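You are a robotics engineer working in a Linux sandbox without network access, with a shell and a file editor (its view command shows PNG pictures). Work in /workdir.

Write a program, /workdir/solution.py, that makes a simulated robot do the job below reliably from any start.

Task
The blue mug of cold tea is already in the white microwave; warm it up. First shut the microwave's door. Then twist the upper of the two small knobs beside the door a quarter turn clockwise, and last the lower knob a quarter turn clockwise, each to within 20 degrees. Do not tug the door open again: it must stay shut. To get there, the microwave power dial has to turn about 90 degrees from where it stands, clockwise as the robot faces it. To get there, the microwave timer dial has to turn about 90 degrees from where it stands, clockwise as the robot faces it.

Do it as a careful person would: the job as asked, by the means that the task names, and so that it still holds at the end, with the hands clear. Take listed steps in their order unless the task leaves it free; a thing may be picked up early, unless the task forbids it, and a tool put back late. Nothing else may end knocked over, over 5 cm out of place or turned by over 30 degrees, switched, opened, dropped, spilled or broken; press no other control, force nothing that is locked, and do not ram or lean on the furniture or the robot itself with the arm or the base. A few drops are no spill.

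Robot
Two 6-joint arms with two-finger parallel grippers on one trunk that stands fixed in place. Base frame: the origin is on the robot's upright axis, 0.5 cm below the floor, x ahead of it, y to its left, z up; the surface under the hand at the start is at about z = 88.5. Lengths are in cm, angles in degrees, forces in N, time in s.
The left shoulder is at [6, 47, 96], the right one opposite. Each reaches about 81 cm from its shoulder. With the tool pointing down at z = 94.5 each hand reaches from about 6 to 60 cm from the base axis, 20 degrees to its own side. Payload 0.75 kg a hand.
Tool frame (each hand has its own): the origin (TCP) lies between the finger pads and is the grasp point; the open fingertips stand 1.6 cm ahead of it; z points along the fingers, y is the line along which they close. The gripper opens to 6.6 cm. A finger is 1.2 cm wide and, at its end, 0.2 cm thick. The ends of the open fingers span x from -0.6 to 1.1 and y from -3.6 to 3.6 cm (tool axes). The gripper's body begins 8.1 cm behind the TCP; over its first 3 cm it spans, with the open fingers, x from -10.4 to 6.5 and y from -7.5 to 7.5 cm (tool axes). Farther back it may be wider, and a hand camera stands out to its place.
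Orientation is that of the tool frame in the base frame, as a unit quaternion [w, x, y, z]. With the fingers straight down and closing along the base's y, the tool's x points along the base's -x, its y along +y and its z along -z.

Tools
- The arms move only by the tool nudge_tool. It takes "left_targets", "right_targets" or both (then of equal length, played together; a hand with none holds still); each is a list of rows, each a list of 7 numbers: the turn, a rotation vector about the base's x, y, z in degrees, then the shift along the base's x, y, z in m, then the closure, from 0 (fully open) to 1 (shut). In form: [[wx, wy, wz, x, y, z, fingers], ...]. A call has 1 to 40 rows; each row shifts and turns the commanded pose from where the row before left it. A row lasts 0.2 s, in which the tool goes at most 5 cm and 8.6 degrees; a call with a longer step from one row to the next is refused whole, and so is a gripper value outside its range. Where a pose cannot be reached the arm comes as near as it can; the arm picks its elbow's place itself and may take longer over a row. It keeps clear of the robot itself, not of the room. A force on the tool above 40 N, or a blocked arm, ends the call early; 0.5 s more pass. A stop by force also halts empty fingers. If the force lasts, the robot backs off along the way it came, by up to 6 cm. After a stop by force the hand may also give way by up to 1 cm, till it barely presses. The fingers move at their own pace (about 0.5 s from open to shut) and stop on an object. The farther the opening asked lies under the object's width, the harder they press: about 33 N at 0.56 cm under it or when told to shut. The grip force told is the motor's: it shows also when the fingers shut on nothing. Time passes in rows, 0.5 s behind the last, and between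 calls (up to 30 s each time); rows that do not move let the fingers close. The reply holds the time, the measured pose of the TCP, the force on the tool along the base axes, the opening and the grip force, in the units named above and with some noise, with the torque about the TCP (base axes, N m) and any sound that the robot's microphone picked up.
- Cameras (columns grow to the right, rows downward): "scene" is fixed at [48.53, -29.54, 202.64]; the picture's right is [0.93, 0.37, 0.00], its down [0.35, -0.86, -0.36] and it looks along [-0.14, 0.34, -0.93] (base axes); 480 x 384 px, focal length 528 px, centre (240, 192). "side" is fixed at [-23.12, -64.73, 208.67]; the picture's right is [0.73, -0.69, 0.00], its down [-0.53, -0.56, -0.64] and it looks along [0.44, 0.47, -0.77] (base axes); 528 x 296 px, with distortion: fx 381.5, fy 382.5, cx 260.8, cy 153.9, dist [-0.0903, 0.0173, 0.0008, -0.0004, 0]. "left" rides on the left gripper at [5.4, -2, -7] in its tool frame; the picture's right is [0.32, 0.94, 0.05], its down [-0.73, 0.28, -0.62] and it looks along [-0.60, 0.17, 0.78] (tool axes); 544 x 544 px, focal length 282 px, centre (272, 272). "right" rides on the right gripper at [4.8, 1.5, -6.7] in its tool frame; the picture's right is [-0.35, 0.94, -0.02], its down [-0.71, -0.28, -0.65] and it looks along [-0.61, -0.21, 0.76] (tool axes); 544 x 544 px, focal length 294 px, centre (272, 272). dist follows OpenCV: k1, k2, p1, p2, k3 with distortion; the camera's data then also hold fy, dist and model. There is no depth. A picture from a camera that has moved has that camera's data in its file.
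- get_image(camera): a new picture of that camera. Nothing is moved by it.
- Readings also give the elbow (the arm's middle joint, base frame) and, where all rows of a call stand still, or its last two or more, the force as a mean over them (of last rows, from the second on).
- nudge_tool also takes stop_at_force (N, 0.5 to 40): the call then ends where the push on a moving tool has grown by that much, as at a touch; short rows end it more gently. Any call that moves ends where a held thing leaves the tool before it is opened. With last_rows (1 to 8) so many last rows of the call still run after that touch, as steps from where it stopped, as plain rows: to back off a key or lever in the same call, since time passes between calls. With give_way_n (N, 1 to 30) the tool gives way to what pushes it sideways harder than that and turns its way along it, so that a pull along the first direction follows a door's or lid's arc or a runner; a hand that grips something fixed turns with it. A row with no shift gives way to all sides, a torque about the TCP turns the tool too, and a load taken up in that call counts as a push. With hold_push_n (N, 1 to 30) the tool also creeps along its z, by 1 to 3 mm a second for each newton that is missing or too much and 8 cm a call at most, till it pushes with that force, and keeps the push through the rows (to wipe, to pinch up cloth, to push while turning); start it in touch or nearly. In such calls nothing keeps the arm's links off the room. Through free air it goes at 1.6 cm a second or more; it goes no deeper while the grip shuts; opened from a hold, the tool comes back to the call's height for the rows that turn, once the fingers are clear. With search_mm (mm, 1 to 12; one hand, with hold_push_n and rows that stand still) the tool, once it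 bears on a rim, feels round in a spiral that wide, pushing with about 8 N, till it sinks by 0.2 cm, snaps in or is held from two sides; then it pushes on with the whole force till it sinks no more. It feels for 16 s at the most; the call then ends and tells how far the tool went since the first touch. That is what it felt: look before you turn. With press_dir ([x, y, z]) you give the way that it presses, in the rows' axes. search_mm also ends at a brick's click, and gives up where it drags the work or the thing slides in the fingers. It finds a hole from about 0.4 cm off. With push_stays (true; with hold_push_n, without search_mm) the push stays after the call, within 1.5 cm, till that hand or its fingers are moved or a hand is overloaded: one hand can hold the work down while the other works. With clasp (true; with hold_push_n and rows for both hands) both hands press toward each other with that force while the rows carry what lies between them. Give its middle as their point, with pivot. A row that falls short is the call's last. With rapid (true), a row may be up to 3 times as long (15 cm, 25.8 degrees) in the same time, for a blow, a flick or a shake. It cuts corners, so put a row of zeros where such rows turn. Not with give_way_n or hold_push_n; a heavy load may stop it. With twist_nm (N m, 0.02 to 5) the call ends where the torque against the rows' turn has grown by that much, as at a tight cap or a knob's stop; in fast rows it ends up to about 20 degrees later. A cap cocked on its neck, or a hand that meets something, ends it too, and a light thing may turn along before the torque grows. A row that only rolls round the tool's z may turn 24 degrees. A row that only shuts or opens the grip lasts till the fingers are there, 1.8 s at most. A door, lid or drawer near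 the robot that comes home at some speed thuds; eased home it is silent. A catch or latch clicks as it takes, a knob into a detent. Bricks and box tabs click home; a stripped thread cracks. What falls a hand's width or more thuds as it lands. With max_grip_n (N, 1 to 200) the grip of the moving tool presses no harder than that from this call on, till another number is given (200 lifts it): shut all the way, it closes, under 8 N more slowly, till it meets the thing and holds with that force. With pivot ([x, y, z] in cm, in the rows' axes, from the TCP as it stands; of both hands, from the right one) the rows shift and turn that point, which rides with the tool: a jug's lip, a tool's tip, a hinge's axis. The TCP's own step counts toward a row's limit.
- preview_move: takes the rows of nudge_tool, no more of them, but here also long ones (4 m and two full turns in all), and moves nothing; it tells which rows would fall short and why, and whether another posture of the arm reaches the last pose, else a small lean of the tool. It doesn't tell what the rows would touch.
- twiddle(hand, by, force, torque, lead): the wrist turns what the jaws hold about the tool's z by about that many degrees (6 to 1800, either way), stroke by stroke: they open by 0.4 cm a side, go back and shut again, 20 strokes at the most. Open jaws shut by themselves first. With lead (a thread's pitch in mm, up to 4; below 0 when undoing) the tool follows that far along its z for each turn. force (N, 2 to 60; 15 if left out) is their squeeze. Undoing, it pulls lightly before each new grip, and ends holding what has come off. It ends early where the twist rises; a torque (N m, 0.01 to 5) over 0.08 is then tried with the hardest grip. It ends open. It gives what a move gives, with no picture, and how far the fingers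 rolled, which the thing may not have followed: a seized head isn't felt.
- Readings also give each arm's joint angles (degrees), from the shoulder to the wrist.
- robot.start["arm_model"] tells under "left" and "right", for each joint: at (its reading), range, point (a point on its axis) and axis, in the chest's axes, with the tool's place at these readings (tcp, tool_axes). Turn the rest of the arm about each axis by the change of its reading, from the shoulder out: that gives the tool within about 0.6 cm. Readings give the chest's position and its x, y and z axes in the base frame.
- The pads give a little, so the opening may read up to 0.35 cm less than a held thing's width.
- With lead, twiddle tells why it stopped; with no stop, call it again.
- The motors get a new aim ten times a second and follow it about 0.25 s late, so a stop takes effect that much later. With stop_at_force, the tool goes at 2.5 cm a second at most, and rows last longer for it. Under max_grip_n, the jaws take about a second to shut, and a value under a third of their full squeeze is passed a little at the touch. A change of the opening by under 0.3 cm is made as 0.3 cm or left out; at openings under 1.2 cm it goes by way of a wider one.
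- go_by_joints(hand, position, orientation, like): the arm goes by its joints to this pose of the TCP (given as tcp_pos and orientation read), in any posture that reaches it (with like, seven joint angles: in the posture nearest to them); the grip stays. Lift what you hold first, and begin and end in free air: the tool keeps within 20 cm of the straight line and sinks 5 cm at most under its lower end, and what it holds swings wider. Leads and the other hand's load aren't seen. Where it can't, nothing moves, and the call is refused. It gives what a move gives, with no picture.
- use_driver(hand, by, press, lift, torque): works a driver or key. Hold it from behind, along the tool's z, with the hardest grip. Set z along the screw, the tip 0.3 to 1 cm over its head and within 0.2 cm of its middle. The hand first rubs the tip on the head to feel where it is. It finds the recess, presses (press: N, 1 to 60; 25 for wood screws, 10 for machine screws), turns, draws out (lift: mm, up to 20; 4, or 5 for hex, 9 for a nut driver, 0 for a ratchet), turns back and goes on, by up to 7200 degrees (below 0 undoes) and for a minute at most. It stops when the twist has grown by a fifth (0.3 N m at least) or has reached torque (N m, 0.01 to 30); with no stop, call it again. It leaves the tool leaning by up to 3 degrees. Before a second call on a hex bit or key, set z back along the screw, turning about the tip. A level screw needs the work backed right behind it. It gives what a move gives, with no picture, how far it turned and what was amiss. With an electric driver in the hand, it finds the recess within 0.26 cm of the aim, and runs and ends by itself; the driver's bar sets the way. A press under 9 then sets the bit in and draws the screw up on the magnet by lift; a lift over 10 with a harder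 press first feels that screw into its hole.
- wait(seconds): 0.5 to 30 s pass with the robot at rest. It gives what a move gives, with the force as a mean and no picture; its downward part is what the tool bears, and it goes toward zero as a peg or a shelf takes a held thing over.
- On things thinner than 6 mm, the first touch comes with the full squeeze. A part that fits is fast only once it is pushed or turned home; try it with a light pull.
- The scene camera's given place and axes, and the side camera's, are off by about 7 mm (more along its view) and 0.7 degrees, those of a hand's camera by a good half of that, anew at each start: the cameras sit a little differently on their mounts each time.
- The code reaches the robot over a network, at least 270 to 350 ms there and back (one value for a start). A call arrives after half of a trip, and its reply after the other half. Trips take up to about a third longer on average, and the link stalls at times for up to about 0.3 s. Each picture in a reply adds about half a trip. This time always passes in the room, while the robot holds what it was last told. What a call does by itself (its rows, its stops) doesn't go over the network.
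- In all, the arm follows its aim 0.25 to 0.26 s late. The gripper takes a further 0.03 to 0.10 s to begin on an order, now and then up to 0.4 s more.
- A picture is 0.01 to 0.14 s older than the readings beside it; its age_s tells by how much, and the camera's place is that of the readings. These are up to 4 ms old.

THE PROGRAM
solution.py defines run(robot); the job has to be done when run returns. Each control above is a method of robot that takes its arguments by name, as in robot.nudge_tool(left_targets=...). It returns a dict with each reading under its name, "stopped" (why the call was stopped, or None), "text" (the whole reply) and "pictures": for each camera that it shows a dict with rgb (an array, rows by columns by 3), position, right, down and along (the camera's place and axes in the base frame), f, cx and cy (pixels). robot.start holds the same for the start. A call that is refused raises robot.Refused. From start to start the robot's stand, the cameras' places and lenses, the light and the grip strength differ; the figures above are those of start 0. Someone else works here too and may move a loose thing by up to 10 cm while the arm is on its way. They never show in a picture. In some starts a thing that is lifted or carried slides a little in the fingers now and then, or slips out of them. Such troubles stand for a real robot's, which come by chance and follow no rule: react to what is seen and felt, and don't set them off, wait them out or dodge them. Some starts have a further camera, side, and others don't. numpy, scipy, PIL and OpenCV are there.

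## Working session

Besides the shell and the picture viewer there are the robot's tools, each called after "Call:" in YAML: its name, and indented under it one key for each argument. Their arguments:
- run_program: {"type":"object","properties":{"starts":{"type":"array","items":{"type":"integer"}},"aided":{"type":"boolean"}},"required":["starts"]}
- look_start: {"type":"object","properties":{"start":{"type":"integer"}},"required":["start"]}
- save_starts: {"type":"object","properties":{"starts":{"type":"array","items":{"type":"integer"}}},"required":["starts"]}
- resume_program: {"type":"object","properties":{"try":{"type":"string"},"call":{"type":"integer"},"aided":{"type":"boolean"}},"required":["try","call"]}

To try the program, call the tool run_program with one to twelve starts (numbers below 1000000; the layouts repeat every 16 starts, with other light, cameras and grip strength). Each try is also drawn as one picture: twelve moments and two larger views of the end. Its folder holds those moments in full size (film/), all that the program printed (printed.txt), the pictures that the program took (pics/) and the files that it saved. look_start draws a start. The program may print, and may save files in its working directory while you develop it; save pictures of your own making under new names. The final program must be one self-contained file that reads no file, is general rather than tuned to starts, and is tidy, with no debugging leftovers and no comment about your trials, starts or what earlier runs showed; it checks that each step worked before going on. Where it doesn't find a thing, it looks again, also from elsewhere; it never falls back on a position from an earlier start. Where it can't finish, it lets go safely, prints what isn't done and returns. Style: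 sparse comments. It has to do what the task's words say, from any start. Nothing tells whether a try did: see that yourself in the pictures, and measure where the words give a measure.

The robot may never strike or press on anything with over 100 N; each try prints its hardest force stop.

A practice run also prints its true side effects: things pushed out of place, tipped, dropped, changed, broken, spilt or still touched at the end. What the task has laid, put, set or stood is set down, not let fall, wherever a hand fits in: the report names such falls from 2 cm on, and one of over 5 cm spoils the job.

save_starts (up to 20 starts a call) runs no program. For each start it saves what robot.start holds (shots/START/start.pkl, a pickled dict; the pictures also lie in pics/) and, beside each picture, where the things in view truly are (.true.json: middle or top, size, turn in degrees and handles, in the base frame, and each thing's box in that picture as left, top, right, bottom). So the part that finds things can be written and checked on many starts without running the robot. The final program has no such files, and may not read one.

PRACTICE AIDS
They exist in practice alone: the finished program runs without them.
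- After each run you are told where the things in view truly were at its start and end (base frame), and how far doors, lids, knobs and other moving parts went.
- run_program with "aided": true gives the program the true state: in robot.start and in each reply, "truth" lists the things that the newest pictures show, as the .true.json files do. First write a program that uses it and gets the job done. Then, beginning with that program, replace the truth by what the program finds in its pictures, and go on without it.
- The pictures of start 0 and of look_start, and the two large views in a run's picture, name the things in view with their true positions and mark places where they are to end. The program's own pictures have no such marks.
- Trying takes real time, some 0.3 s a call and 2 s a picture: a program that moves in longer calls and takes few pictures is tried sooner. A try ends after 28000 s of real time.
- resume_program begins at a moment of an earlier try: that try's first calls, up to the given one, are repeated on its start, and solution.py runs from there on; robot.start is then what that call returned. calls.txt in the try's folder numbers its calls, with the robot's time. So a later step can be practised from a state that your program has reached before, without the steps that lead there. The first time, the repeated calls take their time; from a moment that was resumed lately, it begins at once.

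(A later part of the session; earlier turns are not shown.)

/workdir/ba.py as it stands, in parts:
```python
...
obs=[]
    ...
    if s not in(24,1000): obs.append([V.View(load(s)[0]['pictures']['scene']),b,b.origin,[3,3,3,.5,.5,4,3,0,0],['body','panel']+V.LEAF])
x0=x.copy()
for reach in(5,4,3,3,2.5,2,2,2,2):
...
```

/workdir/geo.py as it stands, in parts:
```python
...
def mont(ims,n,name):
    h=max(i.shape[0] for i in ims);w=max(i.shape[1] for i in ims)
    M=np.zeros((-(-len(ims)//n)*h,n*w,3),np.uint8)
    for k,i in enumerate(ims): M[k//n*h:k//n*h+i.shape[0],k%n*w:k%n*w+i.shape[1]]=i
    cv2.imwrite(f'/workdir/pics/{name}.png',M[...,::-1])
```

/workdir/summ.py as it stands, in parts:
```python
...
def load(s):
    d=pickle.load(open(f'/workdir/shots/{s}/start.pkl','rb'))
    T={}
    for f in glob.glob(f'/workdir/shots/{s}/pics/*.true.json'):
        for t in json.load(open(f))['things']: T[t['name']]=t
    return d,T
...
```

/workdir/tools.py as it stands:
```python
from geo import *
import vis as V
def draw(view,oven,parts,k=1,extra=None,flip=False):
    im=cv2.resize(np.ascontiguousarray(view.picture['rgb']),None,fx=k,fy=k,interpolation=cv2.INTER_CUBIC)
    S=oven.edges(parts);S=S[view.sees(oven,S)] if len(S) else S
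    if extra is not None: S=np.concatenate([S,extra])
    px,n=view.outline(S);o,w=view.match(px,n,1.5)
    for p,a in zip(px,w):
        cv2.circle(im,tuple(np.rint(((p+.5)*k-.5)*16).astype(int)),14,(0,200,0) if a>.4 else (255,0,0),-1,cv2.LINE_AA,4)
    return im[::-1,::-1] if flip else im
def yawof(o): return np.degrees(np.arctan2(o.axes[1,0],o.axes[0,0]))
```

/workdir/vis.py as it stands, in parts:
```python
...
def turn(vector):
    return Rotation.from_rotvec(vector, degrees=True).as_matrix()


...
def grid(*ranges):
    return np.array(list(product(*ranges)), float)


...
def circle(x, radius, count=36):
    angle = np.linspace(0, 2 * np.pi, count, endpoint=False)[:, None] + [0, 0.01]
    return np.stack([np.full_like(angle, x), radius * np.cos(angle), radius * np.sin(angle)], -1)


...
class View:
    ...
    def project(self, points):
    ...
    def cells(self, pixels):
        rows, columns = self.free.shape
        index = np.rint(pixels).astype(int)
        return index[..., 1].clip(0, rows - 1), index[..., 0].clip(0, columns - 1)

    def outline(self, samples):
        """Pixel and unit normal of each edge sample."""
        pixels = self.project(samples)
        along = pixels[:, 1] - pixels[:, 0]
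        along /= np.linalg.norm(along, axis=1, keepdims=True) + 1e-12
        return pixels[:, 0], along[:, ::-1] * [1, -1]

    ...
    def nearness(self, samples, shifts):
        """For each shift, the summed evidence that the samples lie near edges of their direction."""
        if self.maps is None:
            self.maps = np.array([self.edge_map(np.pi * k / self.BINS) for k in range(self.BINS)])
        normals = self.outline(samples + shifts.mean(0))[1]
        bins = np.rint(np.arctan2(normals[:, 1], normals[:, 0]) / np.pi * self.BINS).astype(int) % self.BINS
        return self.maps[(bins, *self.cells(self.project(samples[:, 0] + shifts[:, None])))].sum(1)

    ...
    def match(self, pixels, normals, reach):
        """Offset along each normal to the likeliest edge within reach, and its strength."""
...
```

View /workdir/pics/a.png

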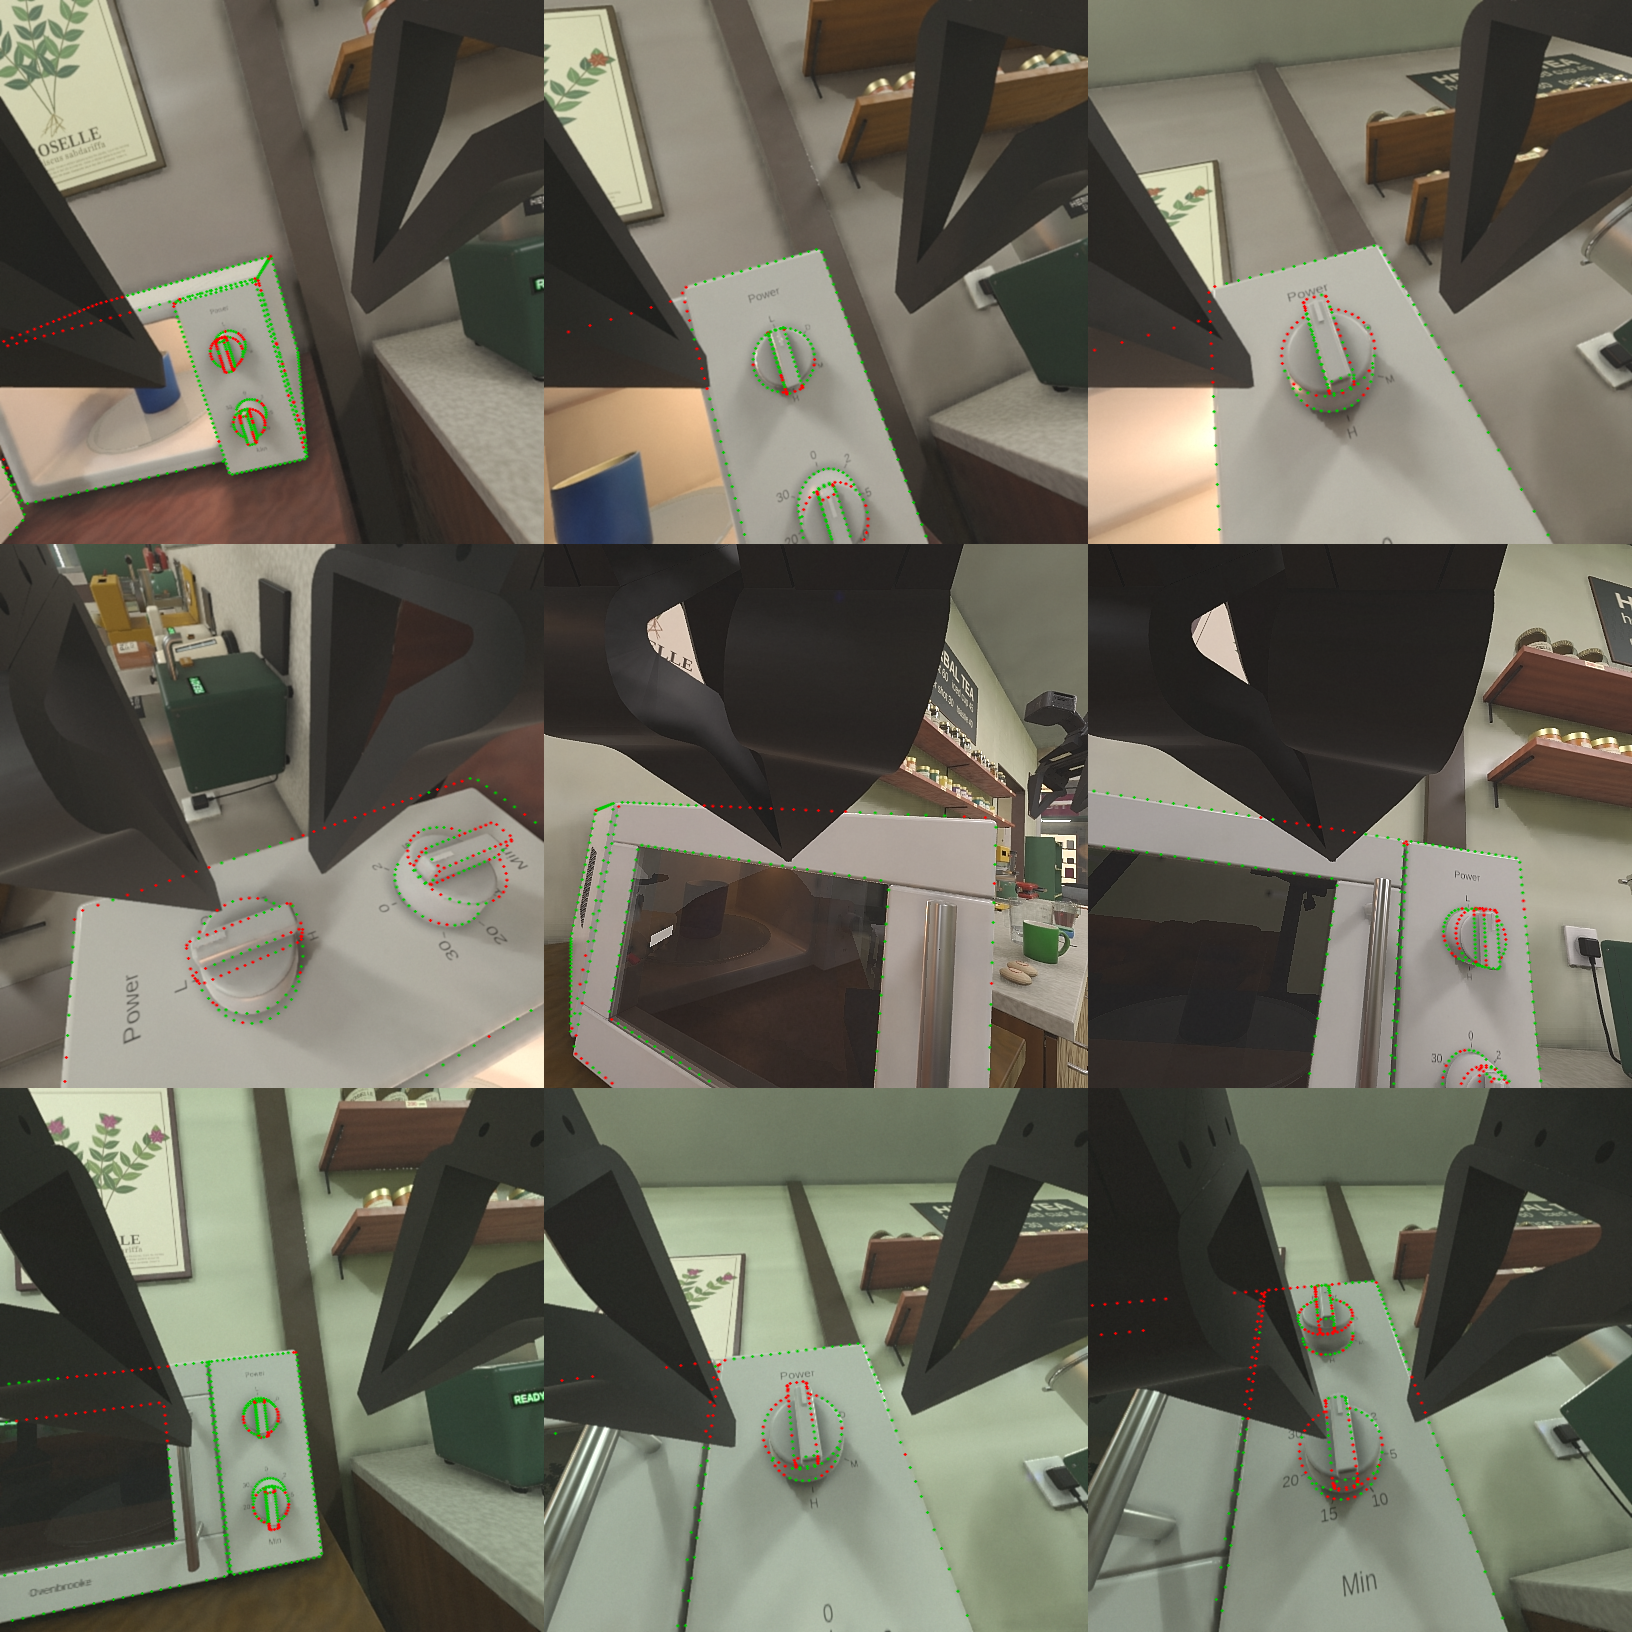

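```bash
cd /workdir; sed -i 's/^x0=x.copy()/x=x+np.random.RandomState(0).uniform(-.003,.003,len(x));x0=x.copy()/' ba.py; python3 ba.py
cat > fba.py <<'E'
from tools import *
np.set_printoptions(suppress=True,linewidth=200)
def toolview(p,r,c):
    w,x,y,z=r[c+'_orientation'];R=Rot.from_quat([x,y,z,w]).as_matrix()
    q=dict(p,position=R.T@(p['position']-np.array(r[c+'_tcp_pos'])),**{k:R.T@p[k] for k in('right','down','along')})
    v=V.View(q);v.FAINT=.06;return v
def seg(a,b,n):
    a,b=np.array(a),np.array(b);P=a+np.outer((np.arange(n)+.5)/n,b-a);return np.stack([P,P+.01*(b-a)],1)
def fing(x,op):
    ax,bx,ix,by,ox,oy,bz=x
    S=np.concatenate([seg((ax,0,1.6),(ix,0,-3),24),seg((ax+.1,0,1.6),(bx-.1,0,bz),12),seg((bx,by,1.6),(ox,oy,-1.5),18)])+[0,op/2,0]
    return np.concatenate([S,S*[1,-1,1]])
x=np.array([0,1,-.75,.1,1.7,1.4,1.6]);obs=[]
for s in ids:
    d,T=load(s)
    for c in('left','right'): obs.append([toolview(d['pictures'][c],d,c),d[c+'_opening'],None])
def place(x,op,d): return fing(x,op)@V.turn(d[3:]).T+d[:3]
sh=V.grid(*[np.arange(-1.2,1.21,.1)]*3);sp=np.array([.35,.35,.35,.4,.4,.4])
for it,reach in enumerate((8,6,5,4,4,3,3,2,2,2)):
    H=np.eye(7)*3;g=np.zeros(7);sup=[]
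    for o in obs:
        v,op,d=o
        if it in(0,4): d=np.r_[sh[(v.nearness(fing(x,op),sh)-3*(sh**2).sum(1)).argmax()],0,0,0]
        for _ in range(3):
            px,n=v.outline(place(x,op,d));off,w=v.match(px,n,reach);w=w*v.free[v.cells(px)]/(1+(off/(.4*reach))**2)
            J=np.array([((v.project(place(x,op,d+.001*e)[:,0])-px)*n).sum(1)/.001 for e in np.eye(6)]).T
            A=np.linalg.inv(J.T*w@J+np.diag(1/sp**2));gg=J.T*w@off-d/sp**2
            if _<2: d=d+A@gg
        o[2]=d;sup.append(w.mean())
        G=np.array([((v.project(place(x+.001*e,op,d)[:,0])-px)*n).sum(1)/.001 for e in np.eye(7)]).T
        B=G.T*w@J;H+=G.T*w@G-B@A@B.T;g+=G.T*w@off-B@A@gg
    x=x+np.linalg.solve(H,g)
    D=np.array([o[2] for o in obs]);print(x.round(3),np.mean(sup).round(2),D.mean(0).round(2),D.std(0).round(2))
print(np.abs(D).max(0))
ims=[]
for v,op,d in obs[:6]:
    im=v.picture['rgb'].copy()
    for p in v.project(place(x,op,d)[:,0]): cv2.circle(im,tuple(np.rint(p*16).astype(int)),16,(0,255,0),-1,cv2.LINE_AA,4)
    ims.append(im[100:440])
mont(ims,3,'b')
E
python3 fba.py
```

```text
{'bot': -11.97, 'top': 13.25, 'bx0': 3.09, 'bx1': 35.4, 'yr': -45.58, 'yl': 0.21, 'pyl': -34.64, 'dy': -34.31, 'dbot': -11.93, 'dtop': 13.25, 'wy0': -28.86, 'wy1': -4.35, 'wz0': -7.25, 'wz1': 9.15, 'r0': 1.96, 'r1': 1.8, 'h': 2.28, 'fx': -3.28, 'fw': 0.46, 'fl': 1.8}
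[-0.107  1.054 -0.878 -0.382  1.847  0.475  1.597] 0.68 [-0.14 -0.06  0.04  0.06  0.45  0.03] [0.35 0.29 0.39 1.51 0.28 0.77]
[-0.102  1.026 -0.879 -0.299  1.814  0.602  1.599] 0.62 [ 0.   -0.06  0.05  0.04 -0.04  0.06] [0.33 0.28 0.4  1.3  0.31 0.34]
[-0.102  1.027 -0.879 -0.297  1.808  0.619  1.599] 0.63 [ 0.   -0.06  0.05  0.04  0.01  0.07] [0.34 0.28 0.39 1.33 0.31 0.24]
[-0.101  1.032 -0.879 -0.31   1.805  0.627  1.599] 0.62 [ 0.   -0.06  0.05  0.04  0.01  0.06] [0.34 0.28 0.39 1.31 0.29 0.24]
[-0.09   1.051 -0.873 -0.343  1.815  0.622  1.598] 0.61 [ 0.01 -0.07  0.02  0.09  0.03  0.03] [0.34 0.28 0.4  1.15 0.29 0.28]
[-0.088  1.058 -0.875 -0.361  1.812  0.631  1.598] 0.59 [ 0.   -0.07  0.02  0.08  0.01  0.03] [0.34 0.28 0.4  1.19 0.27 0.28]
[-0.089  1.059 -0.875 -0.365  1.811  0.634  1.598] 0.59 [-0.   -0.07  0.03  0.07  0.    0.02] [0.34 0.28 0.4  1.2  0.26 0.29]
[-0.084  1.064 -0.881 -0.37   1.804  0.66   1.598] 0.54 [ 0.   -0.07  0.02  0.07  0.03  0.02] [0.34 0.28 0.4  1.08 0.22 0.32]
[-0.082  1.063 -0.886 -0.367  1.799  0.675  1.599] 0.54 [ 0.   -0.07  0.02  0.07  0.01  0.02] [0.34 0.28 0.4  1.04 0.22 0.32]
[-0.081  1.062 -0.889 -0.362  1.796  0.685  1.598] 0.54 [ 0.   -0.07  0.02  0.07  0.01  0.01] [0.34 0.28 0.4  1.02 0.22 0.32]
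[0.67934654 0.69063785 1.2856642  1.70983093 0.52078522 0.68268221]
```

View /workdir/pics/b.png

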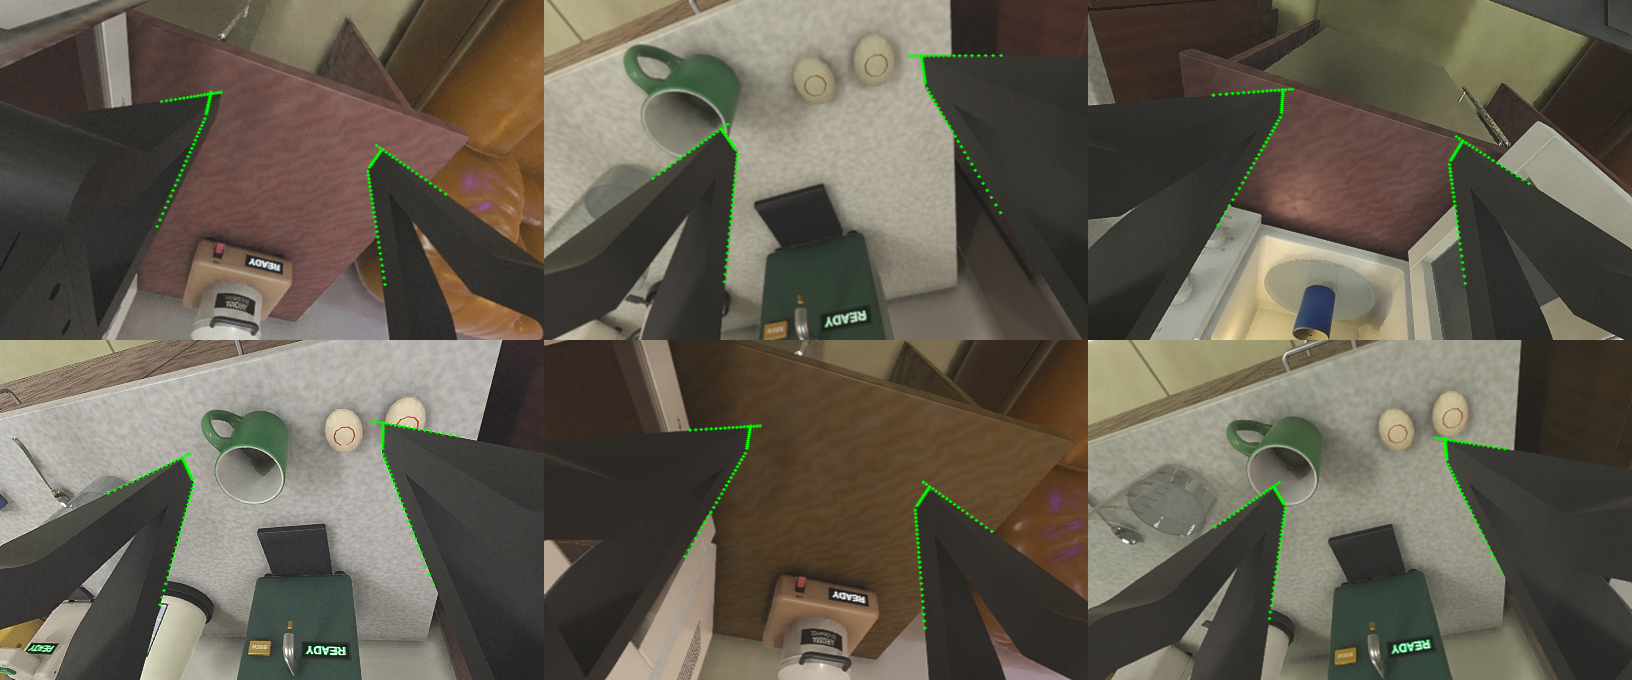

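View /workdir/pics/a.png

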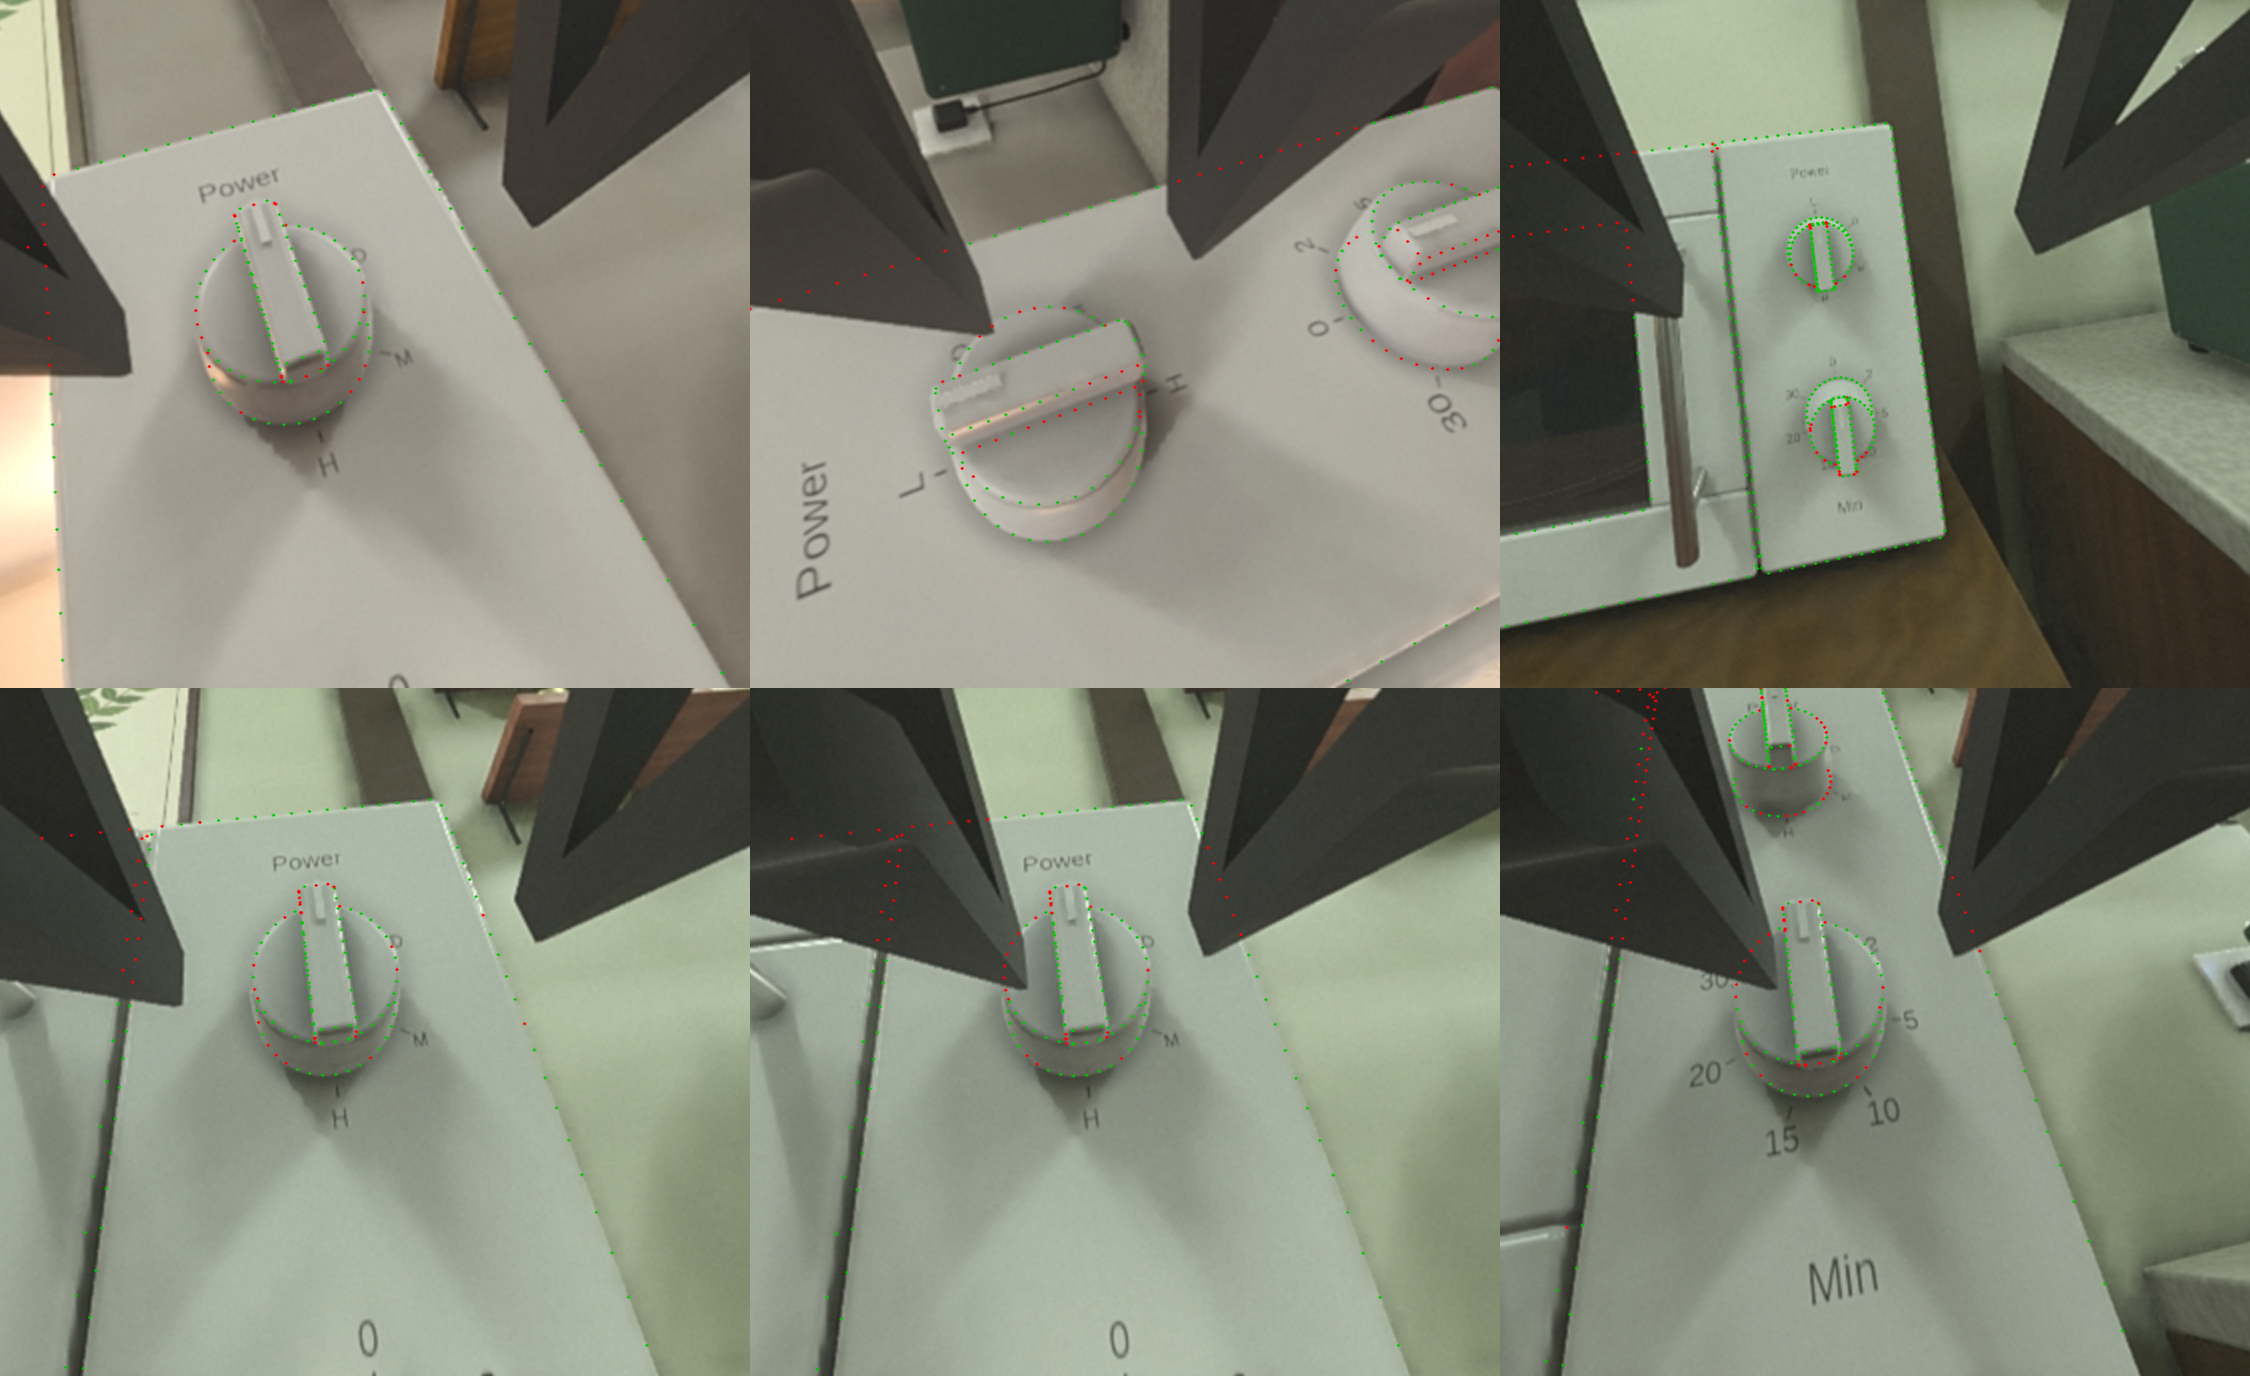

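```bash
cd /workdir; cat > fba.py <<'E'
from tools import *
np.set_printoptions(suppress=True,linewidth=200)
def toolview(p,r,c):
    w,x,y,z=r[c+'_orientation'];R=Rot.from_quat([x,y,z,w]).as_matrix()
    q=dict(p,position=R.T@(p['position']-np.array(r[c+'_tcp_pos'])),**{k:R.T@p[k] for k in('right','down','along')})
    v=V.View(q);v.FAINT=.04;return v,r[c+'_opening']
def seg(a,b,n,t0=.08,t1=.92):
    a,b=np.array(a),np.array(b);P=a+np.outer(np.linspace(t0,t1,n),b-a);return np.stack([P,P+.01*(b-a)],1)
def one(x,op):
    ax,bx,ty,tz,ix,iy,ox,oy,by=x
    return np.concatenate([seg((ax,ty,tz),(ix,iy,-3),24),seg((ax,ty,tz),(bx,ty,tz),12,.15,.85),seg((bx,ty+by,tz),(ox,oy,-1.5),18)])+[0,op/2,0]
def fing(x,op): return np.concatenate([one(x[:9]+x[9:],op),one(x[:9]-x[9:],op)*[1,-1,1]])
def place(x,op,d): return fing(x,op)@V.turn(d[3:]).T+d[:3]
if __name__=='__main__':
  x=np.r_[[-.1,1.03,0,1.6,-.85,.2,1.8,1.2,0],np.zeros(9)];obs=[]
  for s in ids:
    d,T=load(s)
    for c in('left','right'):
        vs=[toolview(d['pictures'][c],d,c)]
        for f in glob.glob(f'runs/00[34]_start{s}/log.pkl'):
            for r in pickle.load(open(f,'rb')):
                if 't' in r: last=r
                elif c in r['pictures'] and last[c+'_opening']>3: vs.append(toolview(r['pictures'][c],last,c))
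        obs.append([vs,None])
  sh=V.grid(*[np.arange(-1.2,1.21,.1)]*3);sp=np.array([.35,.35,.35,.3,.3,.3]);N=len(x)
  for it,reach in enumerate((8,6,5,4,4,4,3,3,2,2,2)):
    pr=np.r_[np.zeros(9),np.ones(9)*float(sys.argv[1])];H=np.eye(N)*10+np.diag(pr);g=-pr*x;sup=[]
    for o in obs:
        vs,d=o
        if it in(0,4): d=np.r_[sh[(vs[0][0].nearness(fing(x,vs[0][1]),sh)-3*(sh**2).sum(1)).argmax()],0,0,0];vs[0][0].maps=None
        for _ in range(3):
            M=[]
            for v,op in vs:
                px,n=v.outline(place(x,op,d));off,w=v.match(px,n,reach);w=w*v.free[v.cells(px)]/(1+(off/(.4*reach))**2)
                J=np.array([((v.project(place(x,op,d+.001*e)[:,0])-px)*n).sum(1)/.001 for e in np.eye(6)]).T
                G=np.array([((v.project(place(x+.001*e,op,d)[:,0])-px)*n).sum(1)/.001 for e in np.eye(N)]).T
                M.append((off,w,J,G))
            off,w,J,G=[np.concatenate(m) for m in zip(*M)]
            A=np.linalg.inv(J.T*w@J+np.diag(1/sp**2));gg=J.T*w@off-d/sp**2
            if _<2: d=d+A@gg
        o[1]=d;sup.append([w.mean(),np.sqrt((w*off**2).sum()/w.sum())])
        B=G.T*w@J;H+=G.T*w@G-B@A@B.T;g+=G.T*w@off-B@A@gg
    x=x+np.linalg.solve(H,g)
    D=np.array([o[1] for o in obs])
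    if it>8: print(x.round(3),np.mean(sup,0).round(2),D.mean(0).round(2),D.std(0).round(2))
  print(D[::2].mean(0).round(2),D[1::2].mean(0).round(2),D[1].round(2),D[13].round(2))
E
python3 fba.py 10; python3 fba.py 1e9
```

```text
[-0.133  0.839  0.012  1.653 -1.797  0.466  1.482  1.602  0.235  0.014  0.017 -0.068 -0.033  0.009 -0.06  -0.006 -0.039 -0.006] [0.76 0.17] [ 0. -0. -0. -0.  0. -0.] [0.36 0.24 0.4  0.19 0.13 0.18]
[-0.133  0.839  0.012  1.654 -1.797  0.467  1.482  1.603  0.236  0.015  0.017 -0.068 -0.033  0.009 -0.06  -0.006 -0.039 -0.005] [0.76 0.17] [ 0. -0. -0. -0.  0.  0.] [0.36 0.24 0.4  0.19 0.13 0.18]
[-0.03 -0.13  0.05  0.02 -0.01  0.03] [ 0.03  0.13 -0.05 -0.03  0.01 -0.02] [ 0.06  0.27  0.07  0.27  0.26 -0.14] [ 0.21  0.01 -0.27 -0.    0.21  0.33]
[-0.123  0.846  0.006  1.637 -1.79   0.463  1.485  1.595  0.238 -0.    -0.    -0.    -0.     0.     0.    -0.     0.    -0.   ] [0.76 0.17] [ 0.   -0.06 -0.    0.01  0.    0.01] [0.36 0.24 0.4  0.19 0.13 0.17]
[-0.124  0.845  0.006  1.637 -1.791  0.463  1.484  1.596  0.239 -0.    -0.    -0.    -0.     0.     0.    -0.     0.    -0.   ] [0.76 0.17] [ 0.   -0.06 -0.    0.01  0.    0.01] [0.36 0.24 0.4  0.19 0.13 0.17]
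[-0.02 -0.19  0.03  0.05  0.02  0.04] [ 0.02  0.07 -0.04 -0.03 -0.01 -0.02] [ 0.06  0.21  0.09  0.25  0.21 -0.16] [ 0.21 -0.05 -0.26 -0.04  0.16  0.3 ]
```

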